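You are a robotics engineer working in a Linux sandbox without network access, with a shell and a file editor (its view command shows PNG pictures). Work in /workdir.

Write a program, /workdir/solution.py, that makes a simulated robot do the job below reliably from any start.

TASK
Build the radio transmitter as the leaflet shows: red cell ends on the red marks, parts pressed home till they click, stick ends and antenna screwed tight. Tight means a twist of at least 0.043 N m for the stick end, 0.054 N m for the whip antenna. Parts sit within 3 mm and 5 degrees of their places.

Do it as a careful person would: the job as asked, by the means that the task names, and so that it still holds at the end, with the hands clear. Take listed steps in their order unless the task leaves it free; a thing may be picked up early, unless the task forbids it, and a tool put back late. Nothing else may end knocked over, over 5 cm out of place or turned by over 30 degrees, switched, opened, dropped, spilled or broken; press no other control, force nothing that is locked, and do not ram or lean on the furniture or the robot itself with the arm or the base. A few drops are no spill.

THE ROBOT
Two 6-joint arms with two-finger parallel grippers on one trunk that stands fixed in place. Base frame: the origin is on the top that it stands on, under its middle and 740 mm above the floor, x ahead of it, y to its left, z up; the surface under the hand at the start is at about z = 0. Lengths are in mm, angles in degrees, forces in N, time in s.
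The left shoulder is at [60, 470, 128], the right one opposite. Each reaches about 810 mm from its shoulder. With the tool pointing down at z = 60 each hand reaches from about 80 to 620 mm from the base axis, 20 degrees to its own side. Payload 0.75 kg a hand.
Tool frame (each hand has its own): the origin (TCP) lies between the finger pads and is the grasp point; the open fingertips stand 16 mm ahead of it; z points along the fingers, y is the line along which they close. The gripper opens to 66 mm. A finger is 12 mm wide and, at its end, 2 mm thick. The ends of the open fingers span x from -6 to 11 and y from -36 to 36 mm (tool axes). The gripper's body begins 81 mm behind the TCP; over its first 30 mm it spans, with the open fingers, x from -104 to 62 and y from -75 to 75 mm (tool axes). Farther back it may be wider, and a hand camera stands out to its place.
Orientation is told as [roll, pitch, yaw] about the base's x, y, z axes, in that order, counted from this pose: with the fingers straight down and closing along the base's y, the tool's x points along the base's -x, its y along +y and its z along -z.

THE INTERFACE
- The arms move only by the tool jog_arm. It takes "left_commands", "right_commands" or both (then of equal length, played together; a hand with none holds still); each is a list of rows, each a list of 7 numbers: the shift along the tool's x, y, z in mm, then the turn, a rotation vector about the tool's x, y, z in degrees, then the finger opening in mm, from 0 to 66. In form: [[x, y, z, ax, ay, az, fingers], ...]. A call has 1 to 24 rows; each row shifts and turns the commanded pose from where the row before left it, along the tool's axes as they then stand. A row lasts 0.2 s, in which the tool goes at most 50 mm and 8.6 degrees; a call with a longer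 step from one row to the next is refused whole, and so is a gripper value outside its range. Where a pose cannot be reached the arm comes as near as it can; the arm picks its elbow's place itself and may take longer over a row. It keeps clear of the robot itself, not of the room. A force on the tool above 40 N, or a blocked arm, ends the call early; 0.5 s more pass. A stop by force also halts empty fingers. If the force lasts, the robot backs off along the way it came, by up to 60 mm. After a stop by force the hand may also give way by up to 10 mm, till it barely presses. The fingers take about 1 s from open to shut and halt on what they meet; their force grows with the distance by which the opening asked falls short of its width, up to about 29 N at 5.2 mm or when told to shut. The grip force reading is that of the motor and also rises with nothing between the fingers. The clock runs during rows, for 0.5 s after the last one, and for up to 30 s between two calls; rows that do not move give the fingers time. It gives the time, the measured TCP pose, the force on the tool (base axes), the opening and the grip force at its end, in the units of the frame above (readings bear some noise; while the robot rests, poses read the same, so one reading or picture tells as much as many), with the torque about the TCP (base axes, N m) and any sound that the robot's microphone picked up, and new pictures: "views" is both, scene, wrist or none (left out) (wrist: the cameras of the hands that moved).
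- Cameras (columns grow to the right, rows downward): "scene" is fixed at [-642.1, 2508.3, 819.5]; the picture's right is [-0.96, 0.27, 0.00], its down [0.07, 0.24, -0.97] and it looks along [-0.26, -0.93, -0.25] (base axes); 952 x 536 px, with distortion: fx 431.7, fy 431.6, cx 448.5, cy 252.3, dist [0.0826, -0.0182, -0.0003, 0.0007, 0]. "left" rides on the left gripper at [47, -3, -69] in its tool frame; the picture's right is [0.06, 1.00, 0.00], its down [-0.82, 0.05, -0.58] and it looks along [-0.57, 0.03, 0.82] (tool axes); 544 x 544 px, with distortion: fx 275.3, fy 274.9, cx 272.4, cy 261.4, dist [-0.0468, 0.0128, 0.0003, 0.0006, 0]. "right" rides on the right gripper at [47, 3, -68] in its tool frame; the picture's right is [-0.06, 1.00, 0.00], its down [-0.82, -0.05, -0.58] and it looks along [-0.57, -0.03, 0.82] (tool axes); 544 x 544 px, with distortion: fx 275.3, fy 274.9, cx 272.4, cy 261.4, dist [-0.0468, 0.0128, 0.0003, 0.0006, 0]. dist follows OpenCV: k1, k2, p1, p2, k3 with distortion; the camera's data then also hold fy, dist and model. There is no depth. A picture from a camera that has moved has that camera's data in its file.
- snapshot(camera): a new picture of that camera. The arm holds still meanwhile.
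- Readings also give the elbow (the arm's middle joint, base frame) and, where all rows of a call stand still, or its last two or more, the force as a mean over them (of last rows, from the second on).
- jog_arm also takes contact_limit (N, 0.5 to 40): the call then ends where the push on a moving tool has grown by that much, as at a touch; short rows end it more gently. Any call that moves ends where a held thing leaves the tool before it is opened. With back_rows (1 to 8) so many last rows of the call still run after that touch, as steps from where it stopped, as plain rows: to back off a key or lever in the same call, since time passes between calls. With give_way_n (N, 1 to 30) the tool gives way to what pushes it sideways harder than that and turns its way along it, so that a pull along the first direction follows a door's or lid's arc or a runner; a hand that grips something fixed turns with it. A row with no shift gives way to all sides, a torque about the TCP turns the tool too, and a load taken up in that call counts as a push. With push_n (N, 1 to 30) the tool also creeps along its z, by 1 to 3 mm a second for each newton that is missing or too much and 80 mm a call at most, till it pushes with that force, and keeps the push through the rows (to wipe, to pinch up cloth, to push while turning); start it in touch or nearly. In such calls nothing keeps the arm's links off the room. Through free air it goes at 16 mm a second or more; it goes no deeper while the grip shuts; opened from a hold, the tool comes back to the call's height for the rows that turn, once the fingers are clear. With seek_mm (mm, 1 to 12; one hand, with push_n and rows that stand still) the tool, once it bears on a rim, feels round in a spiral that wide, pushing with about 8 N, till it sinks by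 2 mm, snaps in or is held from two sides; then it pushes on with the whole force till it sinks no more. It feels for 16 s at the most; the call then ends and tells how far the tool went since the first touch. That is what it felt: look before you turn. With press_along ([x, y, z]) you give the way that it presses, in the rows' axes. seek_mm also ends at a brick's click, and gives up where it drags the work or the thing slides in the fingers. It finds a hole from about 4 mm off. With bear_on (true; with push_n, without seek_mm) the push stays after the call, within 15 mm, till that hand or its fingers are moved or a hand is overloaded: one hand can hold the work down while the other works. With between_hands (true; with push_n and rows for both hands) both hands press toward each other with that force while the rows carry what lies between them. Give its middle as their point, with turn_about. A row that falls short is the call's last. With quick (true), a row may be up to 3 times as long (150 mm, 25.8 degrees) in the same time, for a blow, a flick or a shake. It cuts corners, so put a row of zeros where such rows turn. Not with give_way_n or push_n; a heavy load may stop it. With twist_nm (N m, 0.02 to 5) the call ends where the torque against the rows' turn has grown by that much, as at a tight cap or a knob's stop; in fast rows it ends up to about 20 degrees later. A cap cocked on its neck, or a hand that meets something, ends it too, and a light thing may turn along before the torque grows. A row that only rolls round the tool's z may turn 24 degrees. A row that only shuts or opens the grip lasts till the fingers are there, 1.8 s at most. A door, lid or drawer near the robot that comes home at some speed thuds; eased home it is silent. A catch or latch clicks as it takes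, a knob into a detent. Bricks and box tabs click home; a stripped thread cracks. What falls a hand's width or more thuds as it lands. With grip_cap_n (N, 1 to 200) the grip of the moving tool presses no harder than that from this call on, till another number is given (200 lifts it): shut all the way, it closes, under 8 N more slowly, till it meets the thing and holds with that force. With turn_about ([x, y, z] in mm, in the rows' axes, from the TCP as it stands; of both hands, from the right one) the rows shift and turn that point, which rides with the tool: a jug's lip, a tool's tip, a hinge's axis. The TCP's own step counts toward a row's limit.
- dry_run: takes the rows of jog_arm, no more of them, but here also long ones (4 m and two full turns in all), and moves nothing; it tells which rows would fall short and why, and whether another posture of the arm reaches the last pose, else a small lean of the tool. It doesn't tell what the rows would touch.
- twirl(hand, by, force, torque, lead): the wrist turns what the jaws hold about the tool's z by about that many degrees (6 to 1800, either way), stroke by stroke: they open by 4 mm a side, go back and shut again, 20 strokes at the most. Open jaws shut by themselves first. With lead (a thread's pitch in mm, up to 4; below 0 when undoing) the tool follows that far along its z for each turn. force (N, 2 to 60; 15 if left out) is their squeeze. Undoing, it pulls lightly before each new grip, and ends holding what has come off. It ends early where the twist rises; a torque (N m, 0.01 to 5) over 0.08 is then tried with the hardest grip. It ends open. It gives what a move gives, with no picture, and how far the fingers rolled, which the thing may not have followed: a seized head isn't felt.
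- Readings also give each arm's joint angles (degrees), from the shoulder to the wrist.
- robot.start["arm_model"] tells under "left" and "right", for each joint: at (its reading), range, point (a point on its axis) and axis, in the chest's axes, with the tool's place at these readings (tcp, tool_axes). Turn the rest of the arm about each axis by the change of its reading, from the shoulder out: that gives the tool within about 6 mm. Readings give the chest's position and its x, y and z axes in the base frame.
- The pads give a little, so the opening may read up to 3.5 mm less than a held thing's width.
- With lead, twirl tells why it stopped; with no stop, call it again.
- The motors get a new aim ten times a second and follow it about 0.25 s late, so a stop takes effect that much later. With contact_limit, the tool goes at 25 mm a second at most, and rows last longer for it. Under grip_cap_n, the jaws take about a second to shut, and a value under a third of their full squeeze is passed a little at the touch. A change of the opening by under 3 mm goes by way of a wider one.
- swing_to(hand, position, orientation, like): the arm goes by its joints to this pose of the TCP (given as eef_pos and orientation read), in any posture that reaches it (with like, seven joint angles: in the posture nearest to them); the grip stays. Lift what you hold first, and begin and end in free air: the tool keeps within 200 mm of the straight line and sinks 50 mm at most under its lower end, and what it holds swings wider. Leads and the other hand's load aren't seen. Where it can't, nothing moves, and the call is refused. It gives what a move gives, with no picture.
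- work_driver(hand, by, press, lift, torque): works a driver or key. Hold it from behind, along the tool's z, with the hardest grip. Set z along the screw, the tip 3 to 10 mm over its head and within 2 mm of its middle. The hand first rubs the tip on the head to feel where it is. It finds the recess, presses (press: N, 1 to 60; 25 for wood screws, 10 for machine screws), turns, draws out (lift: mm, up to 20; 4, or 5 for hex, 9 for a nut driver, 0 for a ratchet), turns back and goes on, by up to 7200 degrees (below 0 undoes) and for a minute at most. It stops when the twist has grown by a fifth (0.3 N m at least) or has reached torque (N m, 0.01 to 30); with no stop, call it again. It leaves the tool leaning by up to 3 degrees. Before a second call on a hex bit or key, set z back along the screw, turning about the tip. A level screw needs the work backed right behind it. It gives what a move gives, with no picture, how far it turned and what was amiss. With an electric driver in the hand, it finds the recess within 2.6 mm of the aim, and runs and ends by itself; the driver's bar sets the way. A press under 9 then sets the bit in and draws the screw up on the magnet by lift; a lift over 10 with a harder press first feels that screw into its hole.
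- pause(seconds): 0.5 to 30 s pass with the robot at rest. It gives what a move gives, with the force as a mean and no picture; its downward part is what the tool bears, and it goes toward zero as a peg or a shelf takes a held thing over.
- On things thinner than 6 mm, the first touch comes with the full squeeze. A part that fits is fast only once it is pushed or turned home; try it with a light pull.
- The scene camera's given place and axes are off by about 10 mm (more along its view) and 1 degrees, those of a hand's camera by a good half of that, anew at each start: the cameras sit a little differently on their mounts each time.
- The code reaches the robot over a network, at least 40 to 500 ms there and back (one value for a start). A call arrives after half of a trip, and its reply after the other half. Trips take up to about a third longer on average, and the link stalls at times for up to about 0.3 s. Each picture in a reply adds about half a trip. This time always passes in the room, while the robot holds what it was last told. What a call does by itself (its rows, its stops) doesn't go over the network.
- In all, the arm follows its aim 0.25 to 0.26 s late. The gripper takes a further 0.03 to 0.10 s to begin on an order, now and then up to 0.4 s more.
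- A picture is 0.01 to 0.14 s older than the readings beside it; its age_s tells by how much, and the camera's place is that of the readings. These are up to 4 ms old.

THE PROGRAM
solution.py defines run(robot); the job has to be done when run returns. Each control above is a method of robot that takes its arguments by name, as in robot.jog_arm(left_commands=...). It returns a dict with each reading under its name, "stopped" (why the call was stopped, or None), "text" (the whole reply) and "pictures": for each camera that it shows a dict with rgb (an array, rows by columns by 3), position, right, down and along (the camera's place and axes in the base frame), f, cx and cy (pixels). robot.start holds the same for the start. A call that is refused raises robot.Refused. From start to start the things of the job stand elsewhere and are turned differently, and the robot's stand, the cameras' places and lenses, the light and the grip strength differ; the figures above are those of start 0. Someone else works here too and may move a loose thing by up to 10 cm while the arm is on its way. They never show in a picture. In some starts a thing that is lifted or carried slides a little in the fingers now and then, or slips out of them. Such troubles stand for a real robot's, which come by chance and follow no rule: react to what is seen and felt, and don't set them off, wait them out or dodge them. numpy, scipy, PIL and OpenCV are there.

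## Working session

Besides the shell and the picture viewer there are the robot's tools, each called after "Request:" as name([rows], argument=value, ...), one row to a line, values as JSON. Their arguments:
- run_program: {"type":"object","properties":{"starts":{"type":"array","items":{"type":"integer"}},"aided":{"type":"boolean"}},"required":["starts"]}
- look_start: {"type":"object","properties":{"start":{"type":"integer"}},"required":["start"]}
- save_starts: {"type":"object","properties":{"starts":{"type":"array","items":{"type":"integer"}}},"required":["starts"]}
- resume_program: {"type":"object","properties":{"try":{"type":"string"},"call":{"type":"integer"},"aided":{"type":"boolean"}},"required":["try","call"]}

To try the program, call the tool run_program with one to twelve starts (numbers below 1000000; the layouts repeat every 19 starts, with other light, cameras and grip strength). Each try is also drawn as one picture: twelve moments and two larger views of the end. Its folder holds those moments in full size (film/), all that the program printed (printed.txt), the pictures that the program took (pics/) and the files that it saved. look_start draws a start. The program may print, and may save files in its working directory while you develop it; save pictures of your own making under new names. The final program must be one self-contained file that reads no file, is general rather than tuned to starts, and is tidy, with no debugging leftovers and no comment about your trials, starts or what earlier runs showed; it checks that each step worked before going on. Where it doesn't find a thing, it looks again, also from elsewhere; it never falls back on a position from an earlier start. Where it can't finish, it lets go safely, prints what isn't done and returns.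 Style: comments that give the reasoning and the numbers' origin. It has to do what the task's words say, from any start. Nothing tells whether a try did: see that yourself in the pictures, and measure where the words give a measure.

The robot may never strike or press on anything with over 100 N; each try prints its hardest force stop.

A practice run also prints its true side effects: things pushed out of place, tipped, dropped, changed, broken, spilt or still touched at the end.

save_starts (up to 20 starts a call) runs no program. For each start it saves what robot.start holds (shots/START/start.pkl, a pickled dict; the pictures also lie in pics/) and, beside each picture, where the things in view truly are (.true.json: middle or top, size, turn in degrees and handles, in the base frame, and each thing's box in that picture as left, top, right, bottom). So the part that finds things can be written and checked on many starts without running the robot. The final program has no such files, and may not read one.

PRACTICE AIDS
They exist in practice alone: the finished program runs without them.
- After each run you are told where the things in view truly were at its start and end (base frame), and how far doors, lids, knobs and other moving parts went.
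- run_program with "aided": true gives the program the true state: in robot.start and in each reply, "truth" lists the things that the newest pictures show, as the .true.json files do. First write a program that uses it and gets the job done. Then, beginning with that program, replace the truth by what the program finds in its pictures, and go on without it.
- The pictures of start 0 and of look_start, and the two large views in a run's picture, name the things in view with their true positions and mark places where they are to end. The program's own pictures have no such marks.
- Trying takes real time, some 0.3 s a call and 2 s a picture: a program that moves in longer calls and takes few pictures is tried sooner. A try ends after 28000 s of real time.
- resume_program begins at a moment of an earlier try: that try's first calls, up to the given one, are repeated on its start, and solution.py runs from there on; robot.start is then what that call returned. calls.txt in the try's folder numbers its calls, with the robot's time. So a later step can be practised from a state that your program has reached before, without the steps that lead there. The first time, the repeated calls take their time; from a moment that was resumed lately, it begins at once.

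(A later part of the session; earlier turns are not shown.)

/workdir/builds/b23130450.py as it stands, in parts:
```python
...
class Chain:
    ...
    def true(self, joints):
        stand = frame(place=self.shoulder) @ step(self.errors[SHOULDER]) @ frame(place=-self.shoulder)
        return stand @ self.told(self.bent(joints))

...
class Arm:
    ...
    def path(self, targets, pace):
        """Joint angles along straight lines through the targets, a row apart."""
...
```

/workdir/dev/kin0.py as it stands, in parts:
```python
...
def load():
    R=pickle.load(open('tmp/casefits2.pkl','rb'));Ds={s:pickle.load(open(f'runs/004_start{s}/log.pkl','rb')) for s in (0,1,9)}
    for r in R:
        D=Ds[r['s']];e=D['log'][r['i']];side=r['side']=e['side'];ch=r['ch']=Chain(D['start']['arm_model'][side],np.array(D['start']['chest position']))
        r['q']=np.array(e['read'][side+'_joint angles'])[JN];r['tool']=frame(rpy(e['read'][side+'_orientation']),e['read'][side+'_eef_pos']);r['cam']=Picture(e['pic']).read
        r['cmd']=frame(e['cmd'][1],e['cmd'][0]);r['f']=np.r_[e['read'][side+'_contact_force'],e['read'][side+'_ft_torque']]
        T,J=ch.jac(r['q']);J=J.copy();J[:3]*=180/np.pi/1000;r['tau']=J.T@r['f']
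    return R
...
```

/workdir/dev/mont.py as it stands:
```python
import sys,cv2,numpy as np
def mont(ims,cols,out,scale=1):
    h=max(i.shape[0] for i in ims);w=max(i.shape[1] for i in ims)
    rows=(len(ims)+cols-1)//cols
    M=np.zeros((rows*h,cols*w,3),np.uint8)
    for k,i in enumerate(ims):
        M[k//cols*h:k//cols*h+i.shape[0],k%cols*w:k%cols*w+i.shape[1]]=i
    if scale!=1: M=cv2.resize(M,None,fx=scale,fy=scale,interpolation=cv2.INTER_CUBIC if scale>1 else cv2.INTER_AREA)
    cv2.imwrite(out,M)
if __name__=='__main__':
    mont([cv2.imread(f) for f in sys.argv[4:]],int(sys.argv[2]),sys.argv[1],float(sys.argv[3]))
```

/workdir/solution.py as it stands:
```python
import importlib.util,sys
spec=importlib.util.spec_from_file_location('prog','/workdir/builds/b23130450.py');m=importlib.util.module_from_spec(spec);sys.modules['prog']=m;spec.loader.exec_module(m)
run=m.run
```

```bash
cd /workdir; cat src/c_shapes.py src/d_chain.py
```

```text
# ---------------------------------------------------------------- the kit
# Sizes were measured in close pictures of the kit.  A part's origin is the middle of its
# underside.  The case's x runs along its long side, its y toward the row of the antenna.

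TIER, DECK, FLOOR = 20.4, 30.0, 20.0  # heights of the cell tier, the white deck, the pocket floors
D = dict(gx=56, gy=16, gw=20.4, sy=12, sw=22.4, sh=17.4, bx=78, by=59, bw=8.43, bh=7.4, dx=94, dy0=-16, dy1=73,
         cy=-42, pw=6.15, ph=8.15, zl=20.4, zg=20.7, gbw=9.4, gbh=1.7, ly=-62, lx=95,
         ax=8.02, ay=2.09, ux=16.25, uy=19.83, fbx=-1.03, fby=-0.24, flx=-16.06, fly=3.96, ty=-0.18, tz=14.9)


def case_shape():
    d = D
    shape = Shape(2.0)
    shape.patch(0, (d['dy0'] + d['dy1']) / 2, DECK, d['dx'], (d['dy1'] - d['dy0']) / 2, LIGHT)
    shape.patch(0, d['sy'], DECK, d['sw'], d['sh'], DARK)
    shape.patch(0, d['sy'], d['zg'], d['gbw'], d['gbh'], LIGHT)
    for sign in (-1, 1):
        shape.patch(sign * d['gx'], d['gy'], DECK, d['gw'], d['gw'], DARK)
        shape.patch(sign * d['gx'], d['gy'], d['zg'], d['gbw'], d['gbh'], LIGHT)
        shape.patch(sign * d['bx'], d['by'], DECK, d['bw'], d['bh'], DARK)
        shape.patch(sign * 40 + 15, d['cy'], d['zl'], d['pw'], d['ph'], RED)
        shape.box((sign * 22.4, sign * 35.6), (-16, 73), (FLOOR, DECK))
        shape.box((sign * 76.4, sign * 94), (-16, 51), (FLOOR, DECK))
        shape.box((sign * 73, sign * 77), (-53.2, -30.8), (TIER, 33.5))
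    shape.box((-94, 94), (-16, -5.4), (FLOOR, DECK))
    shape.box((-69, 69), (36.4, 73), (FLOOR, DECK))
    shape.box((-7, 7), (-53.2, -30.8), (TIER, 33.5))
    return shape


D.update(s_x=22, s_y=17, s_z=20, s_dy=3.5, s_dw=19, s_dh=11, s_dz=20.4, s_bx=12, s_by=-12, s_bw=3.5, s_bh=2.5, s_bz=21,
         b_x=8, b_y=7, b_z=20, b_kr=3.5, b_kz=27, b_cr=5.5, b_cz=21,
         g_x=20, g_z=20, g_dr=11.5, g_dz=23, g_sr=4, g_sz=36, g_tr=2, g_tz=46,
         z_x=26, z_z=16, z_r=14.5, w_r=8.5, w_z=15, e_r=7, e_z=16, c_r=8.5, c_a=-32, c_b=31.5, c_m=21,
         v_x=80.5, v_y=14.5, v_z=22, a_r0=5.7, a_r1=4.2, a_z0=16, a_z1=85, a_fr=7)


def screen_shape():
    d = D
    shape = Shape()
    shape.box((-d['s_x'], d['s_x']), (-d['s_y'], d['s_y']), (0, d['s_z']), DARK)
    shape.patch(0, d['s_dy'], d['s_dz'], d['s_dw'], d['s_dh'], LIGHT)
    for k, tint in ((-1, RED), (0, LIGHT), (1, LIGHT)):
        shape.patch(k * d['s_bx'], d['s_by'], d['s_bz'], d['s_bw'], d['s_bh'], tint)
    return shape


def button_shape():
    d = D
    shape = Shape(0.7)
    shape.box((-d['b_x'], d['b_x']), (-d['b_y'], d['b_y']), (0, d['b_z']), GREEN)
    shape.cone(Z * d['b_z'], Z * d['b_kz'], d['b_kr'], DARK, rims=(False, True))
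    shape.ring(Z * d['b_cz'], d['b_cr'], -GREEN)
    return shape


def gimbal_shape():
    d = D
    shape = Shape()
    shape.box((-d['g_x'], d['g_x']), (-d['g_x'], d['g_x']), (0, d['g_z']), DARK)
    shape.cone(Z * d['g_z'], Z * d['g_dz'], d['g_dr'])
    shape.ring(Z * d['g_dz'], d['g_dr'], LIGHT)
    shape.cone(Z * 28, Z * d['g_sz'], d['g_sr'], ANY, rims=(False, False))
    shape.cone(Z * d['g_sz'], Z * d['g_tz'], d['g_tr'], ANY, rims=(False, False))
    return shape


def bezel_shape():
    d = D
    shape = Shape()
    shape.box((-d['z_x'], d['z_x']), (-d['z_x'], d['z_x']), (0, d['z_z']), BLUE)
    shape.ring(Z * d['z_z'], d['z_r'], -BLUE)
    return shape


def knob_shape(radius, height, tint):
    shape = Shape(0.7)
    shape.cone(0 * Z, Z * height, radius, tint)
    return shape


def cell_shape():
    d = D
    shape, axis = Shape(), Z * d['c_r']
    shape.cone(axis + d['c_a'] * X, axis + d['c_m'] * X, d['c_r'], PURPLE, rims=(True, False))
    shape.cone(axis + d['c_m'] * X, axis + d['c_b'] * X, d['c_r'], RED, rims=(False, True))
    angle = np.linspace(0, 2 * np.pi, 50)[:, None]
    out = np.cos(angle) * Y + np.sin(angle) * Z
    band = shape._stack(axis + d['c_m'] * X + d['c_r'] * out, np.cross(X, out), X, unit([0.4, 0, -1]), out, out)
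    shape.edges = np.r_[shape.edges, band]
    return shape


def cover_shape():
    d = D
    shape = Shape(1.5)
    shape.box((-d['v_x'], d['v_x']), (-d['v_y'], d['v_y']), (0, d['v_z']), DARK)
    return shape


def antenna_shape():
    d = D
    shape = Shape()
    shape.cone(Z * d['a_z0'], Z * d['a_z1'], (d['a_r0'], d['a_r1']), DARK, rims=(False, True))
    return shape


SHAPES = dict(screen=screen_shape, button=button_shape, gimbal=gimbal_shape, bezel=bezel_shape,
              wheel=lambda: knob_shape(D['w_r'], D['w_z'], YELLOW), end=lambda: knob_shape(D['e_r'], D['e_z'], RED),
              cell=cell_shape, cover=cover_shape, antenna=antenna_shape)


def finger_lines(width):
    """For each finger: its upper outline and its lower inner edge, both from the tip backward."""
    d = D
    lines = np.array([[(d['ax'], d['ay'], 16), (d['ux'], d['uy'], -25)], [(d['fbx'], d['fby'], 16), (d['flx'], d['fly'], -25)]]) + Y * width / 2
    return [(sign, lines * (1, sign, 1)) for sign in (-1, 1)]


def finger_shape(width):
    shape = Shape(1.5)
    for sign, (upper, lower) in finger_lines(width):
        facing = (X, X)
        shape.line(upper[0] + 0.06 * (upper[1] - upper[0]), upper[0] + 0.7 * (upper[1] - upper[0]), -X - Z, DARK, facing)
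        shape.line(lower[0] + 0.03 * (lower[1] - lower[0]), lower[0] + 1.2 * (lower[1] - lower[0]), sign * Y, DARK, facing)
        tip = np.array([(D['ax'] + D['fbx']) / 2, sign * (width / 2 + D['ty']), D['tz']])
        shape.line(tip + 4.5 * X, tip - 4.5 * X, sign * Y, DARK, facing)
    return shape


def mask_fingers(picture, tool, width):
    """Mark what the fingers and their brackets cover; the tool's pose is in the camera's frame."""
    covered = np.zeros_like(picture.free)
    for sign, (upper, lower) in finger_lines(width):
        outer, inner = (picture.project(apply(tool, np.linspace(a, a + 1.6 * (b - a), 30))) for a, b in (upper, lower))
        # The brackets spread sideways from 40 px below the tips.
        shoulder = outer[outer[:, 1] < outer[0, 1] + 40]
        border = picture.centre[0] + sign * 1000
        polygon = np.r_[shoulder, [(border, shoulder[-1, 1]), (border, 1500), (inner[-1, 0], 1500)], inner[::-1]]
        cv2.fillPoly(covered, [polygon.round().astype(np.int32)], 1)
    picture.free = 1 - cv2.dilate(covered, np.ones((7, 7)))


D.update(s_x=21.75,s_y=16.8,s_z=20.1,s_dy=3.22,s_dw=18.61,s_dh=10.64,s_dz=20.5,s_bx=12.37,s_by=-12.16,s_bw=3.61,s_bh=2.64,s_bz=20.5,
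 b_x=7.72,b_y=6.74,b_z=20.2,b_kr=3.2,b_kz=26.2,b_cr=4.97,b_cz=22.8,g_x=19.88,g_z=21,g_dr=11.04,g_dz=25.3,z_x=25.75,z_z=16.3,z_r=15.95,w_r=8.45,w_z=14.4,e_r=6.86,e_z=14.7,c_r=8.79,c_b=31.54,c_m=20.3,v_x=80.8,v_z=21.1,a_r0=6.3,a_r1=4.12)
# ---------------------------------------------------------------- kinematics

JOINTS = [0, 1, 3, 4, 5, 6]  # of the seven angles read; the third is a placeholder
# How far the true arm may differ from its readings: six joint offsets, shift and tilt of the
# shoulder, sag of each joint under the arm's weight, shift and turn of the camera on its mount.
OFFSETS, SHOULDER, SAG, MOUNT = slice(0, 6), slice(6, 12), slice(12, 18), slice(18, 24)
ERROR_SPREAD = np.array([1, 0.8, 0.8, 2.5, 2.5, 3, 1.5, 1.5, 1.5, 0.5, 0.5, 0.01,
                         0.01, 0.3, 0.3, 0.3, 0.3, 0.01, 5, 5, 12, 0.6, 0.6, 0.6])


class Chain:
    """One arm's kinematics: as the motors tell them, and as they truly are."""

    def __init__(self, start, side):
        model, chest = start["arm_model"][side], np.array(start["chest position"])
        self.home = np.array(model["at"])[JOINTS]
        self.ranges = np.array(model["range"])[JOINTS]
        self.points = np.array(model["point"])[JOINTS] + chest
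        self.axes = unit(np.array(model["axis"])[JOINTS])
        self.tool_at_home = frame(Rotation.from_matrix(np.array(model["tool_axes"]).T).as_matrix(),
                                  np.array(model["tcp"]) + chest)
        self.shoulder = self.points[1]
        self.given_mount = inverse(read_pose(start, side)) @ Picture(start["pictures"][side]).read_pose
        self.errors = np.zeros(len(ERROR_SPREAD))

    def links(self, joints):
        """The tool's pose and each joint's point and axis, by the motors."""
        moved, points, axes = np.eye(4), [], []
        for point, axis, angle in zip(self.points, self.axes, joints - self.home):
            points.append(apply(moved, point))
            axes.append(moved[:3, :3] @ axis)
            rotation = turn(axis * angle)
            moved = moved @ frame(rotation, point - rotation @ point)
        return moved @ self.tool_at_home, np.array(points), np.array(axes)

    def told(self, joints):
        return self.links(joints)[0]

    def levers(self, joints):
        """The weight's pull on each joint, about 1 with the link held out level."""
        tool, points, axes = self.links(joints)
        hand = apply(tool, (30, 0, -90))
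        return (np.cross(hand - points, -Z) * axes).sum(1) / (600, 600, 300, 100, 100, 100)

    def bent(self, joints):
        return joints + self.errors[OFFSETS] + self.errors[SAG] * self.levers(joints)

    def true(self, joints):
        stand = frame(place=self.shoulder) @ step(self.errors[SHOULDER]) @ frame(place=-self.shoulder)
        return stand @ self.told(self.bent(joints))

    def mount(self):
        return self.given_mount @ step(self.errors[MOUNT])

    def camera_slopes(self, joints):
        """How the camera moves, in its own axes, with each of the errors."""
        tool, points, axes = self.links(self.bent(joints))
        camera = tool @ self.mount()
        place = camera[:3, 3]
        by_joint = np.c_[np.radians(np.cross(axes, place - points)), axes]
        by_stand = np.r_[np.eye(3, 6), np.c_[np.radians(np.cross(np.eye(3), place - self.shoulder)), np.eye(3)]]
        moves = np.r_[by_joint, by_stand, by_joint * self.levers(joints)[:, None]]
        return np.r_[moves @ np.kron(np.eye(2), camera[:3, :3]), np.eye(6)].T

    def solve(self, target, joints, forward):
        """Joint angles near the given ones that bring the tool to the target, or None."""
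        for _ in range(25):
            tool, (_, points, axes) = forward(joints), self.links(joints)
            miss = np.r_[target[:3, 3] - tool[:3, 3], turn_vector(target[:3, :3] @ tool[:3, :3].T)]
            if np.abs(miss).max() < 0.01:
                return joints
            slopes = np.c_[np.radians(np.cross(axes, tool[:3, 3] - points)), axes].T
            change = np.linalg.solve(slopes.T @ slopes + 1e-3 * np.eye(6), slopes.T @ miss)
            joints = joints + change * min(1, 30 / np.abs(change).max())
        return None


def read_pose(reply, side):
    rotation = Rotation.from_euler("xyz", reply[side + "_orientation"], degrees=True).as_matrix()
    return frame(rotation @ FINGERS_DOWN, reply[side + "_eef_pos"])


def carry(pose):
    """The matrix that takes a small step in a pose's axes to the same step in its parent's."""
    rotation = pose[:3, :3]
    lever = np.radians(np.cross(pose[:3, 3], rotation.T).T)
    return np.block([[rotation, lever], [np.zeros((3, 3)), rotation]])


def loosened(information, shifts, turns):
    """Information about a pose after further errors of these sizes are added."""
    slack = np.linalg.inv(spread(shifts, turns))
    return information @ np.linalg.inv(np.eye(6) + slack @ information)


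def calibrate(sights, fingers, case):
    """Fit the arms' errors and the case's pose to all sights of the case and of the fingers.

    A sight is (chain, joints, fit of the case); fingers holds a fit of them for each chain.
    Returns the case's pose and, for each sight, how badly it agrees.
    """
    chains, size = list(fingers), len(ERROR_SPREAD)
    for _ in range(5):
        errors = np.concatenate([chain.errors for chain in chains] + [np.zeros(3)])
        normal = np.diag(np.r_[np.tile(ERROR_SPREAD, len(chains)), 100, 100, 100] ** -2.0)
        pull, disagreement = -normal @ errors, []
        for chain, joints, fit in [(chain, None, fingers[chain]) for chain in chains] + sights:
            slopes, own = np.zeros((6, len(errors))), chains.index(chain) * size + np.arange(size)
            if joints is None:
                expected, information = inverse(chain.mount()), loosened(fit.information, 0.15, 0.1)
                slopes[:, own[MOUNT]] = -carry(inverse(expected))
            else:
                expected = inverse(chain.true(joints) @ chain.mount()) @ case
                information = loosened(fit.information, 0.35, 0.1)  # what the arm model leaves out
                slopes[:, own] = -carry(inverse(expected)) @ chain.camera_slopes(joints)
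                slopes[[0, 1, 5], [-3, -2, -1]] = 1
            miss = gap(expected, fit.pose)
            disagreement.append(np.sqrt(miss @ information @ miss / 6))
            normal += slopes.T @ information @ slopes
            pull += slopes.T @ information @ miss
        change = np.linalg.solve(normal, pull)
        for chain, part in zip(chains, change[:-3].reshape(len(chains), size)):
            chain.errors = chain.errors + part
        case = case @ level(*change[-3:-1], yaw=change[-1])
    return case, np.array(disagreement[len(chains):])
```

```bash
cd /workdir; cat src/e_arm.py dev/build.sh dev/proxy.py
```

```text
# ---------------------------------------------------------------- one arm

OPEN = 66.0
TIP = 15.0  # the fingertips stand this far ahead of the TCP
REACH = 598.0  # from shoulder to wrist; the arm is stretched at 606
# By how much each joint comes to rest short of its command, going down and going up in angle.
FIRST_LAG = np.array([[-0.15, -1.3, -0.35, -0.17, -0.3, -0.17], [0.15, 0.6, 0.4, 0.17, 0.3, 0.17]])
STILL = np.array([0.02, 0.03, 0.04, 0.06, 0.06, 0.15])  # joint errors worth about 0.2 mm at the tool


class Trouble(Exception):
    """A step did not work out; whoever asked for it may try it another way."""


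class Arm:
    """Moves one arm to true poses, in spite of its friction, and takes its pictures."""

    def __init__(self, robot, side):
        self.robot, self.side, self.chain = robot, side, Chain(robot.start, side)
        self.wrist_in_tool = apply(inverse(self.chain.tool_at_home), self.chain.points[4])
        self.take(robot.start)
        self.opening = OPEN
        self.aim = None  # the commanded joint angles, where they are known
        self.lag = FIRST_LAG.copy()
        self.rising = np.zeros(6, int)

    def take(self, reply):
        """Note a reply.  The pose is read ten times finer than the joints, so they come from it."""
        self.reply, self.width = reply, reply[self.side + "_width"]
        rough = np.array(reply[self.side + "_joint angles"])[JOINTS]
        fine = self.chain.solve(read_pose(reply, self.side), rough, self.chain.told)
        self.joints = rough if fine is None else fine
        return reply

    @property
    def pose(self):
        return self.chain.true(self.joints)

    def stretch(self, pose):
        return np.linalg.norm(apply(pose, self.wrist_in_tool) - self.chain.shoulder)

    def bearing(self, pose):
        """The compass direction from the shoulder to the wrist."""
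        x, y, _ = apply(pose, self.wrist_in_tool) - self.chain.shoulder
        return np.degrees(np.arctan2(y, x))

    def roll(self, pose):
        """Roughly the last joint's angle at a pose."""
        return wrapped(yaw_of(pose @ frame(FINGERS_DOWN)) - self.bearing(pose)) * np.sign(self.chain.axes[5, 2])

    def posture(self, pose):
        """The elbow-up joint angles for a pose, or None if it is out of reach."""
        if self.stretch(pose) > REACH:
            return None
        seed = np.array([self.bearing(pose) * self.chain.axes[0, 2], 20, 70, 0, 80, self.roll(pose)])
        joints = self.chain.solve(pose, seed, self.chain.true)
        if joints is None or (joints < self.chain.ranges[:, 0] + 3).any() or (joints > self.chain.ranges[:, 1] - 3).any():
            return None
        return joints

    def jog(self, steps, **options):
        rows = [[*map(float, change), float(self.opening)] for change in steps]
        return self.take(self.robot.jog_arm(**{self.side + "_commands": rows}, **options))

    def regain_aim(self):
        """Pressing and twirling leave the command somewhere unknown; a swing sets it anew."""
        self.aim = self.joints + self.lag[self.rising, range(6)]
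        told = self.chain.told(self.aim)
        angles = Rotation.from_matrix(told[:3, :3] @ FINGERS_DOWN).as_euler("xyz", degrees=True)
        self.take(self.robot.swing_to(hand=self.side, position=told[:3, 3].tolist(), orientation=angles.tolist(),
                                      like=np.insert(self.aim, 2, 0).tolist()))

    def path(self, targets, pace):
        """Joint angles along straight lines through the targets, a row apart."""
        path, start = [], self.joints
        for target in targets:
            end = self.posture(target)
            if end is None:
                raise Trouble("a pose is out of reach")
            origin = self.chain.true(start)[:3, 3]
            swing = end - start
            turning = np.linalg.norm(gap(self.chain.true(start), self.chain.true(start + swing / 10))[3:]) * 10
            count = int(max(np.linalg.norm(target[:3, 3] - origin) / pace, turning / 6.5)) + 1
            for share in np.arange(1, count) / count:
                between = frame(self.chain.true(start + share * swing)[:3, :3],
                                origin + share * (target[:3, 3] - origin))
                joints = self.chain.solve(between, start + share * swing, self.chain.true)
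                path.append(start + share * swing if joints is None else joints)
            path.append(end)
            start = end
        return path

    def move(self, *targets, pace=40, rest=1, **options):
        """Go through the targets.  Each joint is commanded past its goal by its lag."""
        if self.aim is None:
            self.regain_aim()
        aims, goal, turned_at = [], self.joints.copy(), self.joints.copy()
        aim = self.aim
        for joints in self.path(targets, pace):
            moving = np.abs(joints - goal) > STILL
            rising = np.where(moving, joints > goal, self.rising).astype(int)
            turned_at = np.where(rising != self.rising, goal, turned_at)
            goal, self.rising = np.where(moving, joints, goal), rising
            aim = np.where(moving, goal + self.lag[rising, range(6)], aim)
            aims.append(aim)
        steps, last = [], self.chain.told(self.aim)
        for pose in map(self.chain.told, aims):
            change = gap(last, pose)
            parts = int(max(np.linalg.norm(change[:3]) / 49, np.linalg.norm(change[3:]) / 8.4)) + 1
            poses = [last @ step(change * k / parts) for k in range(parts + 1)]
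            steps += [gap(a, b) for a, b in zip(poses, poses[1:])]
            last = pose
        steps += [np.zeros(6)] * rest
        views = {"views": options.pop("views")} if "views" in options else {}
        for first in range(0, len(steps), 24):
            reply = self.jog(steps[first:first + 24], **options, **(views if first + 24 >= len(steps) else {}))
            if reply["stopped"] or "out of reach" in reply["text"]:
                self.aim = None
                return reply
        self.aim = aim
        # A joint that has moved shows its lag; one that has stuck shows that it is larger still.
        driven = np.abs(goal - turned_at) > STILL
        lag = self.lag[self.rising, range(6)]
        seen = np.clip(aim - self.joints, *(FIRST_LAG[self.rising, range(6)] + np.array([[-1.2], [1.2]])))
        self.lag[self.rising, range(6)] = np.where(driven, lag + 0.8 * (seen - lag), lag)
        return reply

    def miss(self, target):
        """How far the fingertips are from where they should be: sideways, in height, in angle."""
        offset = apply(self.pose, Z * TIP) - apply(target, Z * TIP)
        return np.hypot(*offset[:2]), abs(offset[2]), np.linalg.norm(gap(self.pose, target)[3:])

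    def settle(self, target, within=(0.6, 1.5, 0.8), tries=5):
        """Go to a pose and correct until the readings agree with it."""
        for _ in range(tries):
            if np.all(np.less(self.miss(target), within)):
                return True
            self.move(target, pace=15)
        return np.all(np.less(self.miss(target), within))

    def grip(self, opening, **options):
        self.opening = opening
        return self.jog([np.zeros(6)], **options)

    def picture(self, shot=None):
        """A picture with the camera's true pose; by default the one that came with the last reply."""
        picture = Picture(shot or self.reply["pictures"][self.side])
        picture.camera = self.pose @ self.chain.mount()
        mask_fingers(picture, inverse(self.chain.mount()), self.width)
        return picture

    def look(self, *targets, **options):
        if targets:
            self.move(*targets, rest=3, views="wrist", **options)
        else:
            self.jog([np.zeros(6)], views="wrist")
        return self.picture()


def upright(x, y, z, yaw):
    """The tool pointing straight down; at yaw 0 its camera is behind it and looks along the base's x."""
    return frame(turn(Z * yaw) @ FINGERS_DOWN, (x, y, z))


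def leaned(pose, point, axis, angle):
    """A pose turned about an axis through a point."""
    return frame(place=point) @ frame(turn(unit(axis) * angle)) @ frame(place=-np.asarray(point, float)) @ pose


def find_fingers(chain, views):
    """Where the tool is in its camera's frame, from pictures of the fingers at several openings."""
    expected = inverse(chain.given_mount)
    prior = spread(15, 0.7)
    picture, width = views[0]
    picture.free[:] = 1
    rough = search_edges(picture, finger_shape(width), [expected], grid((X, 14, 2), (Y, 14, 2), (Z, 33, 3)), 6)[0]
    result = Fit(rough)
    for reaches in ((12, 8, 5), (5, 3), (2, 2)):
        result = Fit(result.pose)
        for picture, width in views:
            picture.free[:] = 1
            fit = fit_edges(picture, finger_shape(width), result.pose, prior + result.information,
                            result.pose if result.votes else frame(expected[:3, :3], result.pose[:3, 3]), reaches)
            result = Fit(fit.pose, result.support + fit.support / len(views), result.votes + fit.votes,
                         result.information + fit.information)
    return result


#!/bin/bash
# usage: build.sh experiment.py [python lines]   (development wrapper: the program is loaded as module "prog")
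cd /workdir; B=builds/b$(date +%d%H%M%S).py; (cat src/[a-y]_*.py dev/proxy.py; echo "$2"; cat $1) > $B; python -m py_compile $B || exit 1
cat > solution.py <<F
import importlib.util,sys
spec=importlib.util.spec_from_file_location('prog','/workdir/$B');m=importlib.util.module_from_spec(spec);sys.modules['prog']=m;spec.loader.exec_module(m)
run=m.run
F
import pickle,time,sys
np.set_printoptions(precision=2,suppress=True,linewidth=190)
PROXY=None
def the_proxy(): return PROXY
class Proxy:
    def __init__(s,robot,n=0):
        global PROXY;PROXY=s
        s.r=robot;s.start=robot.start;s.Refused=robot.Refused;s.n=n;s.f=open('calls.pkl','wb');s.log=open('log.txt','w');s.t0=time.time();s.dump('start',{},robot.start)
    def __reduce__(s): return the_proxy,()
    def dump(s,name,kw,r):
        r=dict(r)
        for k,p in (r.get('pictures') or {}).items():
            if k!='scene': cv2.imwrite(f'p{s.n:04d}_{k}.png',p['rgb'][...,::-1])
        r['pictures']={k:{a:b for a,b in p.items() if a!='rgb'} for k,p in (r.get('pictures') or {}).items()};pickle.dump((s.n,name,kw,r),s.f);s.f.flush()
    def say(s,*a):
        print('[%d %.0fs]'%(s.n,time.time()-s.t0),*[('%.2f'%x if isinstance(x,float) else x) for x in a],file=s.log);s.log.flush()
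    def save(s,obj): pickle.dump(obj,open(f'state{s.n}.pkl','wb'));s.say('STATE saved')
    def __getattr__(s,name):
        def f(**kw):
            t=time.time();r=getattr(s.r,name)(**kw);s.n+=1;s.dump(name,dict(kw,real=time.time()-t,at=t-s.t0),r)
            if 'text' in r and (extra(r) or r.get('stopped')): s.say('   *',name,r.get('stopped'),extra(r))
            return r
        return f
def say(*a): PROXY.say(*a)
def keep(tag,*items):
    with open('fits.pkl','ab') as f: pickle.dump((PROXY.n,tag,*items),f)
STD=('clock','chest','left_','right_','left joints','right joints','truth')
def extra(r): return [l for l in r['text'].split('\n') if not l.startswith(STD)]
```

```bash
cd /workdir; cat dev/xlib.py dev/x1.py dev/core.py dev/see.py
```

```text
SPEC=dict(screen=((44,34),11.5,20,30),button=((16,14),11.5,20,30),gimbal=((40,40),11.5,20,30),bezel=((52,52),5,30,41),wheel=((17,17),4,30,40),end=((14,14),4,56,66),cell=((65,17.5),3.5,20.4,33.5),cover=((161,29),10,20.4,38),antenna=((12,12),22,30,39))
NAMES={'screen module':'screen','button module':'button','stick gimbal':'gimbal','gimbal bezel':'bezel','trim wheel':'wheel','stick end':'end','round cell':'cell','battery cover':'cover','whip antenna':'antenna'}
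class Lab:
    def __init__(s,robot):
        s.robot=robot;s.arms={k:Arm(robot,k) for k in('left','right')};s.placed=[]
        s.park={'left':upright(250,330,200,-40),'right':upright(250,-330,200,40)}
    def restore(s,robot,path):
        n,A,s.case,s.truth=pickle.load(open(path,'rb'));s.arms={}
        for k,(c,lag,aim,ris) in A.items():
            a=s.arms[k]=Arm.__new__(Arm);a.robot,a.side,a.chain,a.lag,a.aim,a.rising,a.opening=robot,k,c,lag,aim,ris,66.;a.wrist_in_tool=apply(inverse(c.tool_at_home),c.points[4]);a.take(robot.start)
        s.robot=robot;s.placed=[];s.park={'left':upright(250,330,200,-40),'right':upright(250,-330,200,40)}
    def grasp(s,kind,yaw,lean=0,dx=None):
        h=SPEC[kind][1];dx=(0 if kind in('end','antenna','wheel') else 2.5) if dx is None else dx
        G=upright(0,0,h+TIP,yaw)@frame(place=(-dx,0,0))
        return leaned(G,(0,0,h+3),G[:3,1],-lean)
    def high(s,a,T,z=130):
        for zz in range(z,40,-10):
            H=shifted(T,Z*(zz-T[2,3]))
            if a.posture(H) is not None: return H
    def pick(s,a,kind,P,G):
        sh=SHAPES[kind]();w=SPEC[kind][0][int(abs(G[1,1])>.5)];a.opening=min(66,w+16)
        a.move(s.high(a,a.pose),s.high(a,P@G));pic=a.look(shifted(P@G,Z*(45 if kind!='antenna' else 60)));E=inverse(pic.camera)@P
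        T=search_edges(pic,sh,[E],grid((E[:3,0],7,1),(E[:3,1],7,1)),3)[0];rnd=kind in('wheel','end','antenna')
        f=fit_edges(pic,sh,T,spread((5,5,.7),(.3,.3,.1 if rnd else 5)));keep('pick',a.side,kind,f.pose,a.chain.mount(),a.width);Q=pic.camera@f.pose;say('pick',kind,'support',f.support,gap(P,Q))
        Q=level(*Q[:2,3],P[2,3],yaw_of(Q));T=Q@G;a.move(shifted(T,Z*22),pace=20,rest=2);say(' over',np.array(a.miss(shifted(T,Z*22))))
        a.move(shifted(T,Z*3),pace=8,rest=3);o=[np.array(a.miss(shifted(T,Z*3)))]
        for i in range(3):
            a.move(T,pace=8,rest=3);o.append(np.array(a.miss(T)))
            if np.all(o[-1]<(1,1,.8)): break
        say(' down',*o);a.grip(0);say(' width',a.width,'in hand by plan',gap(inverse(G),inverse(a.pose)@Q));held=inverse(a.pose)@Q
        pic=a.look(shifted(T,Z*15),shifted(T,Z*50),pace=15);return s.in_hand(a,kind,pic,held,inverse(G))
    def in_hand(s,a,kind,pic,held,ref):
        sh=SHAPES[kind]();M=inverse(a.chain.mount());E=M@held;rnd=kind in('wheel','end','antenna')
        T=search_edges(pic,sh,[E],grid((M[:3,0],3,1),(M[:3,1],2,1),(M[:3,2],3,1.5)),3)[0]
        f=fit_edges(pic,sh,T,spread((3,3,3),(2,2,.1 if rnd else 2)));keep('held',a.side,kind,f.pose,a.chain.mount(),a.width);H=inverse(M)@f.pose
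        say(' held',f.support,f.votes,'vs ideal',gap(ref,H),'sd',np.sqrt(np.diag(np.linalg.inv(f.information+1e-2*np.eye(6)))),'w',a.width);return H
    def scene(s):
        sh=case_shape()
        for k,T in s.placed: sh.add(SHAPES[k](),T,edges=False)
        return sh
    def see_case(s,a,pic,kind=None,held=None):
        E=inverse(pic.camera)@s.case;sh=s.scene()
        if kind: sh.add(SHAPES[kind](),inverse(s.case)@a.pose@held,edges=False)
        T=search_edges(pic,sh,[E],grid((E[:3,0],6,1),(E[:3,1],6,1)),3)[0]
        f=fit_edges(pic,sh,T,spread((5,5,.3),(.05,.05,2)));keep('case',a.side,list(s.placed),f.pose,a.chain.mount(),a.width);C=pic.camera@f.pose;say(' case',f.support,f.votes,gap(s.case,C));return C
    def over(s,a,kind,held,site):
        rim=SPEC[kind][3];S=level(site[0],site[1],0,site[2]);T=s.case@S@inverse(held)
        a.move(s.high(a,a.pose),s.high(a,T));pic=a.look(shifted(T,Z*(rim+15)),pace=25)
        held=s.in_hand(a,kind,pic,held,held);C=s.see_case(a,pic,kind,held);s.case=level(*C[:2,3],0,yaw_of(C))
        s.C,s.S,s.held,s.kind=C,S,held,kind;T=shifted(C@S@inverse(held),Z*(rim+4));o=[]
        for i in range(3):
            a.move(T,pace=6,rest=3);o.append(np.array(a.miss(T)))
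            if np.all(o[-1]<(.6,2.5,.8)): break
        say(' above',*o);s.where(a,'ready')
    def where(s,a,tag):
        say('  ',tag,gap(s.C@s.S,a.pose@s.held),'F',np.array(a.reply[a.side+'_contact_force']),'M',np.array(a.reply[a.side+'_ft_torque']),'w',a.width,'t',a.reply['clock'])
    def down(s,a): return (a.pose[:3,:3].T@-Z).tolist()
    def push(s,a,n,rows=3,**kw):
        a.jog([np.zeros(6)]*rows,push_n=n,press_along=s.down(a),**kw);a.aim=None;s.where(a,'push %s %s'%(n,kw))
    def check(s,a):
        pic=a.look();H=s.in_hand(a,s.kind,pic,s.held,s.held);C=s.see_case(a,pic,s.kind,H);say('   seen at',gap(C@s.S,a.pose@H));s.held=H;s.C=C
    def release(s,a):
        a.grip(min(66,a.width+9));s.where(a,'open');up=-np.array(s.down(a));a.jog([np.r_[up*12,0,0,0]]*4);a.aim=None;s.where(a,'up')
        pic=a.look();C=s.see_case(a,pic);sh=SHAPES[s.kind]();E=inverse(pic.camera)@C@s.S@level(0,0,SPEC[s.kind][2])
        T=search_edges(pic,sh,[E],grid((E[:3,0],3,1),(E[:3,1],3,1),(E[:3,2],12,1)),3)[0];sh.add(case_shape(),inverse(s.S@level(0,0,SPEC[s.kind][2])),edges=False)
        f=fit_edges(pic,sh,T,spread(3,(2,2,.1 if s.kind in('wheel','end','antenna') else 2)));keep('left',a.side,s.kind,f.pose,a.chain.mount(),a.width);R=inverse(C)@pic.camera@f.pose;say('   LEFT AT',f.support,gap(s.S,R));s.placed.append((s.kind,s.S@level(0,0,R[2,3])))
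    def part(s,kind,near):
        return level(near[0],near[1],5*(kind=='antenna'),near[2])
def resume(robot,run,n):
    import glob
    robot=Proxy(robot,n);return robot,pickle.load(open(glob.glob(f'/workdir/runs/{run}*')[0]+f'/state{n}.pkl','rb'))
def lift(L,a,d=30):
    up=-np.array(L.down(a));a.jog([np.r_[up*d/5,0,0,0]]*5);a.aim=None;L.where(a,'lifted')
KJ=np.array([.75,4.63,3.96,1.37,.65,.18])
def torques(a,F,point=None):
    T,p,ax=a.chain.links(a.chain.bent(a.joints));point=apply(T,Z*TIP) if point is None else point
    return np.cross(ax,point-p)@F/1000
def read_tau(a):
    T,p,ax=a.chain.links(a.joints);F=np.array(a.reply.get(a.side+'_mean force',a.reply[a.side+'_contact_force']));M=np.array(a.reply[a.side+'_ft_torque'])
    return -(np.cross(ax,T[:3,3]-p)@F/1000+ax@M)
def to_aim(a,aim,rows=3,rest=3,**kw):
    P=[a.chain.told(a.aim+(aim-a.aim)*k/rows) for k in range(rows+1)];a.jog([gap(p,q) for p,q in zip(P,P[1:])]+[np.zeros(6)]*rest,**kw);a.aim=None if a.reply['stopped'] else aim

def at(L,a,z,off=(0,0)): return L.C@L.S@level(off[0],off[1],z)@inverse(L.held)
def state(L,a): return gap(L.C@L.S,a.pose@L.held)
def press(L,a,f,z=None):
    e=state(L,a);T=at(L,a,e[2] if z is None else z,e[:2]);a.move(T,pace=5,rest=0) if a.aim is None else None
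    q=a.posture(T);base=q+a.lag.mean(0);F=-Z*f
    to_aim(a,base+torques(a,F,apply(T@L.held,Z*10))/KJ,rows=4);L.where(a,'press %d'%f)
def unpress(L,a):
    if a.aim is None: return
    to_aim(a,a.joints+a.lag.mean(0),rows=2,rest=1)
def run(robot):
    np.set_printoptions(precision=2,suppress=True,linewidth=170)
    robot=Proxy(robot);say=robot.say
    import json,glob
    truth={}
    for f in glob.glob(f'/workdir/shots/{START}/pics/*.true.json'):
        j=json.load(open(f));j=j if isinstance(j,list) else j.get('things',j)
        for t in j: truth[t['name'],tuple(t['centre'])]=t
    truth=list(truth.values())
    c=[t for t in truth if 'case' in t['name']][0];case=level(*c['centre'][:2],0,c['yaw'])
    arms={s:Arm(robot,s) for s in('left','right')};park={'left':upright(250,330,200,-40),'right':upright(250,-330,200,40)}
    fingers={};sights=[];C=case_shape()
    for s,a in arms.items():
        V=[(a.look(park[s]),a.width)]
        for w in (40,15): a.grip(w);V.append((a.look(),a.width))
        f=fingers[a.chain]=find_fingers(a.chain,V);a.chain.errors[MOUNT]=gap(a.chain.given_mount,inverse(f.pose));say(s,'fingers',f.support,a.chain.errors[MOUNT]);a.grip(66)
    for s,a in arms.items():
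        mid=apply(case,(0,6,30));b=a.bearing(upright(*mid,0));out=turn(Z*b)@X
        for dy,h,tl in((0,110,0),(80,90,0),(-80,90,0),(0,80,20),(150,100,5)):
            T=upright(*mid[:2],30+h,b+dy)@frame(place=(-10,0,0))
            while a.posture(leaned(T,mid,np.cross(out,Z),tl)) is None: tl+=3
            pic=a.look(leaned(T,mid,np.cross(out,Z),tl));E=inverse(pic.camera)@case
            if len([1 for x in sights if x[0] is a.chain])<2:
                trial=[frame(turn(Z*r))@E for r in(-6,-3,0,3,6)];best=search_edges(pic,C,trial,grid((X,40,4),(Y,40,4),(Z,15,15)),5)
            else: best=[E]
            f=max((fit_edges(pic,C,T,spread(30,6),reaches=(12,8,5,3,2)) for T in best),key=lambda f:f.votes)
            sights.append((a.chain,a.joints,f));case,dis=calibrate(sights,fingers,case);say(s,dy,tl,'support',f.support,f.votes,'pred',gap(E,f.pose),dis)
        a.move(park[s])
    for a in arms.values(): say(a.chain.errors)
    say('case',case[:3,3],yaw_of(case))
    pickle.dump((robot.n,{s:(a.chain,a.lag,a.aim,a.rising) for s,a in arms.items()},case,truth),open('state.pkl','wb'))
    # settling trials
    rng=np.random.default_rng(0)
    for s,a in arms.items():
        for k in range(10):
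            while 1:
                T=upright(rng.uniform(150,480),rng.uniform(-100,300)*(1 if s=='left' else -1),130,rng.uniform(-180,180))
                if a.posture(T) is not None and (a.stretch(T)>520 or k%3==0): break
            a.move(shifted(T,Z*40) if a.posture(shifted(T,Z*40)) is not None else T);o=[]
            for i in range(4): a.move(T,pace=15);o.append(np.array(a.miss(T)))
            T=shifted(T,-Z*12);a.move(T,pace=4);o.append(np.array(a.miss(T)))
            say(s,'%.0f'%a.stretch(T),*o)
        a.move(park[s])
import glob,sys
sys.path.insert(0,'/workdir/dev')
for _f in sorted(glob.glob('/workdir/src/[a-y]_*.py')): exec(compile(open(_f).read(),_f,'exec'))
import pickle,time
from mont import mont
np.set_printoptions(precision=2,suppress=True,linewidth=170)
def draw(pic,items,scale=2,gam=.75,mask=True):
    im=(255*(np.clip(pic.colours[...,::-1],0,255)/255)**gam).astype(np.uint8)
    im=cv2.resize(im,None,fx=scale,fy=scale,interpolation=cv2.INTER_CUBIC)
    if mask:
        cs,_=cv2.findContours(cv2.resize(pic.free,None,fx=scale,fy=scale,interpolation=0),cv2.RETR_LIST,cv2.CHAIN_APPROX_SIMPLE);cv2.drawContours(im,cs,-1,(0,160,255),1)
    for shape,T in items:
        p,uv,n,t,w=shape.outline(pic,T)
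        if len(p)==0: continue
        off,st=pic.edges(uv,n,t,2)
        for q,o,s in zip(uv,off,st): cv2.circle(im,tuple((((q+.5)*scale-.5)*16).astype(int).tolist()),14,(0,255,0) if abs(o)<1 and s>.09 else (255,0,255),-1,cv2.LINE_AA,4)
    return im
def fit_dims(keys,views,rounds=(4,3,2,2),verbose=True,sig=3):
    """views: list of dict(pic,make,pose,prior[,expected]); joint GN on D[keys] and the poses (Schur)."""
    D0={k:D[k] for k in keys}
    for v in views: v.setdefault('expected',v['pose'])
    for reach in rounds:
        n=len(keys);H=np.eye(n)/sig**2;b=np.array([D0[k]-D[k] for k in keys])/sig**2;rs=[]
        for v in views:
            pic=v['pic'];shape=v['make']();f=fit_edges(pic,shape,v['pose'],v['prior'],v['expected'],(reach,reach));T=v['pose']=f.pose;v['fit']=f
            eq=edge_equations(pic,shape,T,reach)
            if eq is None: continue
            P,found,nn,J,w,clear=eq;uv=pic.project(apply(T,P));r=((found-uv)*nn).sum(1);t=w*clear/(1+(3.5*r/reach)**2)**2/EDGE_NOISE**2
            eye=inverse(T)[:3,3];allp=lambda s:np.concatenate([s.edges,*s._flanks(eye)])[:,0];A=allp(shape)
            from scipy.spatial import cKDTree
            idx=cKDTree(A).query(P)[1];K=np.zeros((len(P),n))
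            for i,k in enumerate(keys):
                for e in (1e-4,-1e-4):
                    D[k]+=e;B=allp(v['make']());D[k]-=e
                    if len(B)==len(A): K[:,i]=((pic.project(apply(T,B[idx]))-uv)*nn).sum(1)/e;break
            Hjj=J.T@(J*t[:,None])+v['prior'];Hjk=J.T@(K*t[:,None]);S=np.linalg.solve(Hjj,Hjk)
            H+=K.T@(K*t[:,None])-Hjk.T@S;b+=K.T@(t*r)-S.T@(J.T@(t*r)+v['prior']@gap(T,v['expected']));rs+=list(r[clear>.5])
        d=np.linalg.solve(H,b)
        for k,x in zip(keys,d): D[k]+=x
    sd=np.sqrt(np.diag(np.linalg.inv(H)))
    if verbose: print('median miss %.2f'%np.median(np.abs(rs)),'support %.2f'%np.mean([v['fit'].support for v in views]),' '.join('%s=%.2f(%.2f)'%(k,D[k],s) for k,s in zip(keys,sd)))
NAMES={'screen module':'screen','button module':'button','stick gimbal':'gimbal','gimbal bezel':'bezel','trim wheel':'wheel','stick end':'end','round cell':'cell','battery cover':'cover','whip antenna':'antenna'}
def zoom(pic,items,n=300,pad=1.35,**kw):
    shape,T=items[0];uv=shape.outline(pic,T,clipped=False)[1];c=(uv.min(0)+uv.max(0))/2;h=max(np.ptp(uv,axis=0).max()/2*pad,12);k=int(min(6,np.ceil(n/2/h)))
    im=draw(pic,items,k,**kw);M=np.array([[n/2/h/k,0,n/2-(c[0]+.5)*n/2/h],[0,n/2/h/k,n/2-(c[1]+.5)*n/2/h]])
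    return cv2.warpAffine(im,M,(n,n))
def calls(run):
    out=[];f=open(run+'/calls.pkl','rb')
    try:
        while 1: out.append(pickle.load(f))
    except Exception: pass
    for n,name,kw,r in out:
        for k,p in r['pictures'].items(): r['pictures'][k]=Lazy(p,path=f'{run}/p{n:04d}_{k}.png')
    return out
class Lazy(dict):
    def __missing__(s,k):
        if k!='rgb': raise KeyError(k)
        return cv2.imread(s['path'])[...,::-1].copy()
def last(k=1): return sorted(glob.glob('/workdir/runs/*'))[-k]
from core import *
def fits(run):
    out=[];f=open(run+'/fits.pkl','rb')
    try:
        while 1: out.append(pickle.load(f))
    except Exception: return out
def show(run,ns,crop=(0,400,0,544),scale=1.1,cols=3,dots=True):
    C={c[0]:c for c in calls(run)};F=fits(run);ims=[]
    for n in ns:
        side=list(C[n][3]['pictures'])[0];pic=Picture(C[n][3]['pictures'][side]);items=[]
        for m,tag,sd,what,T,mount,w in [f[:7] for f in F if f[0]==n]:
            mask_fingers(pic,inverse(mount),w)
            if tag=='case':
                sh=case_shape()
                for k,P in what: sh.add(SHAPES[k](),P)
            else: sh=SHAPES[what]()
            items.append((sh,T))
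        im=draw(pic,items if dots else [],3,mask=dots);im=im[crop[0]*3:crop[1]*3,crop[2]*3:crop[3]*3];im=cv2.resize(im,None,fx=scale/3,fy=scale/3,interpolation=cv2.INTER_AREA);cv2.putText(im,str(n),(5,22),0,.8,(0,0,255),2);ims.append(im)
    mont(ims,cols,'/workdir/tmp/a.png')
if __name__=='__main__':
    import argparse;p=argparse.ArgumentParser();p.add_argument('n',nargs='+',type=int);p.add_argument('-r',default=last());p.add_argument('-c',default='0,400,0,544');p.add_argument('-s',type=float,default=1.1);p.add_argument('-k',type=int,default=3);p.add_argument('-p',action='store_true');a=p.parse_args()
    show(a.r if '/' in a.r else glob.glob('/workdir/runs/'+a.r+'*')[0],a.n,tuple(map(int,a.c.split(','))),a.s,a.k,not a.p)
```

```bash
cd /workdir; ls start0 start0/pics pics runs runs/013* tmp | head -120; cat dev/x2.py; cat dev/lay.py; python - <<'E'
import json
j=json.load(open('/workdir/shots/0/pics/000_left.true.json')) if __import__('os').path.exists('/workdir/shots/0/pics/000_left.true.json') else None
print(j)
E
```

```text
pics:

runs:
002_start15
003_start0
004_start0
004_start1
004_start9
005_start0
005_start3
006_start0
007_start0
008_start0
009_start0
010_start0
011_start0
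012_start0
013_start0

runs/013_start0:
calls.pkl
calls.txt
film
film.png
fits.pkl
log.txt
p0066_left.png
p0074_left.png
p0078_left.png
p0084_left.png
p0088_left.png
p0094_left.png
p0097_left.png
p0113_left.png
p0117_left.png
p0121_left.png
p0125_left.png
p0129_left.png
p0137_left.png
p0141_left.png
p0145_left.png
p0149_left.png
p0153_left.png
p0157_left.png
p0161_left.png
pics
printed.txt
solution.py

start0:
pics

start0/pics:
000_left.json
000_left.png
000_right.json
000_right.png
000_scene.json
000_scene.png

tmp:
a.png
b.png
ba0.npy
casefits.pkl
casefits2.pkl
casep.pkl
cf3.pkl
fing.pkl
mounts.pkl
x.py
def run(robot):
    robot,L=resume(robot,'009',63);a=L.arms['left'];rng=np.random.default_rng(0)
    for yaw in (0,270,180):
        a.move(at(L,a,50),pace=10);L.over(a,'gimbal',L.held,(-56,16,yaw));tested=False
        for k in range(7):
            off=rng.uniform(-1,1,2)*(k<5);a.move(at(L,a,33.5,off),pace=5,rest=3);e0=state(L,a);a.move(at(L,a,25,off),pace=3,rest=3);e=state(L,a)
            say('peck',off,'before',e0[:3],'after',e,'F',np.array(a.reply['left_contact_force']),'IN' if e[2]<28.5 else 'blocked')
            if e[2]<28.5 and not tested:
                tested=True;press(L,a,8,20);press(L,a,16,20)
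                if 'heard' in a.reply: return
                unpress(L,a)
            if e[2]<28.5 or k==3:
                a.move(at(L,a,40,state(L,a)[:2]),pace=5,rest=1);L.check(a)
import json,glob,numpy as np
def things(s):
    D={}
    for f in glob.glob(f'/workdir/shots/{s}/pics/*.true.json'):
        j=json.load(open(f)); j=j if isinstance(j,list) else j.get('things',j)
        for t in j: D[(t['name'],tuple(t['centre']))]=t
    return list(D.values())
SITES={'screen':[(0,12)],'button':[(-78,59),(78,59)],'wheel':[(-42,59),(42,59)],'cell':[(-40,-42),(40,-42)],'cover':[(0,-42)],'gimbal':[(-56,16),(56,16)],'antenna':[(0,59)]}
if __name__=='__main__':
  for s in range(19):
    T=things(s);c=[t for t in T if 'case' in t['name']][0];a=np.radians(c['yaw']);R=np.array([[np.cos(a),-np.sin(a)],[np.sin(a),np.cos(a)]])
    d=lambda p:'%d/%d'%(np.hypot(p[0]-60,p[1]-470),np.hypot(p[0]-60,p[1]+470))
    print(s,'case',c['centre'][:2],c['yaw'],' '.join(k[:3]+':'+','.join(d(R@(np.array(p)-[0,5.5])+c['centre'][:2]) for p in v) for k,v in SITES.items()))
    print('    ',' '.join(n[0][:3]+':'+','.join(d(t['centre']) for t in T if t['name']==n[1]) for n in [('screen','screen module'),('button','button module'),('wheel','trim wheel'),('cell','round cell'),('cover','battery cover'),('gimbal','stick gimbal'),('bezel','gimbal bezel'),('end','stick end'),('antenna','whip antenna')]))
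{'time_s': 0.0, 'things': [{'name': 'transmitter case', 'centre': [334.0, 50.0, 20.0], 'size': [190.0, 136.0, 40.0], 'yaw': -90.0, 'tilt': 0, 'foot_top_z': [0.0, 40.0], 'box': [70, -13, 342, 207]}, {'name': 'stick gimbal', 'centre': [489.0, 283.0, 23.0], 'size': [40.0, 40.0, 46.0], 'yaw': -86.0, 'tilt': 0, 'foot_top_z': [0.0, 46.0]}, {'name': 'screen module', 'centre': [235.0, 196.0, 11.0], 'size': [44.0, 34.0, 21.0], 'yaw': -81.0, 'tilt': 0, 'foot_top_z': [0.0, 21.0], 'box': [383, -24, 465, 21]}, {'name': 'gimbal bezel', 'centre': [310.0, 246.0, 8.0], 'size': [52.0, 52.0, 16.0], 'yaw': 152.0, 'tilt': 0, 'foot_top_z': [0.0, 16.0], 'box': [393, 62, 491, 160]}, {'name': 'stick end', 'centre': [468.0, 207.0, 8.0], 'size': [14.0, 14.0, 16.0], 'yaw': -179.0, 'tilt': 0, 'foot_top_z': [0.0, 16.0], 'box': [340, 250, 354, 267]}, {'name': 'button module', 'centre': [211.0, -307.0, 14.0], 'size': [16.0, 14.0, 27.0], 'yaw': 172.0, 'tilt': 0, 'foot_top_z': [0.0, 27.0]}, {'name': 'trim wheel', 'centre': [507.0, -55.0, 8.0], 'size': [17.0, 17.0, 15.0], 'yaw': 178.0, 'tilt': 0, 'foot_top_z': [0.0, 15.0], 'box': [120, 250, 135, 268]}, {'name': 'round cell', 'centre': [102.0, -30.0, 9.0], 'size': [65.0, 17.0, 17.0], 'yaw': -158.0, 'tilt': 0, 'foot_top_z': [0.0, 17.0]}, {'name': 'gimbal bezel', 'centre': [98.0, 92.0, 8.0], 'size': [52.0, 52.0, 16.0], 'yaw': -10.0, 'tilt': 0, 'foot_top_z': [0.0, 16.0]}, {'name': 'stick end', 'centre': [393.0, -71.0, 8.0], 'size': [14.0, 14.0, 16.0], 'yaw': -162.0, 'tilt': 0, 'foot_top_z': [0.0, 16.0], 'box': [76, 154, 101, 173]}, {'name': 'button module', 'centre': [364.0, -212.0, 14.0], 'size': [16.0, 14.0, 27.0], 'yaw': -86.0, 'tilt': 0, 'foot_top_z': [0.0, 27.0]}, {'name': 'trim wheel', 'centre': [437.0, -215.0, 8.0], 'size': [17.0, 17.0, 15.0], 'yaw': -92.0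, 'tilt': 0, 'foot_top_z': [0.0, 15.0]}, {'name': 'round cell', 'centre': [219.0, -5.0, 9.0], 'size': [65.0, 17.0, 17.0], 'yaw': -114.0, 'tilt': 0, 'foot_top_z': [0.0, 17.0]}, {'name': 'battery cover', 'centre': [444.0, -28.0, 11.0], 'size': [161.0, 29.0, 22.0], 'yaw': -97.0, 'tilt': 0, 'foot_top_z': [0.0, 22.0], 'box': [53, 181, 217, 250]}, {'name': 'whip antenna', 'centre': [490.0, -190.0, 48.0], 'size': [14.0, 14.0, 85.0], 'yaw': -90.0, 'tilt': 0, 'foot_top_z': [5.0, 90.0]}, {'name': 'drone battery', 'centre': [290.0, -280.0, 11.0], 'size': [28.0, 58.0, 22.0], 'yaw': -84.0, 'tilt': 0, 'foot_top_z': [0.0, 22.0]}]}
```

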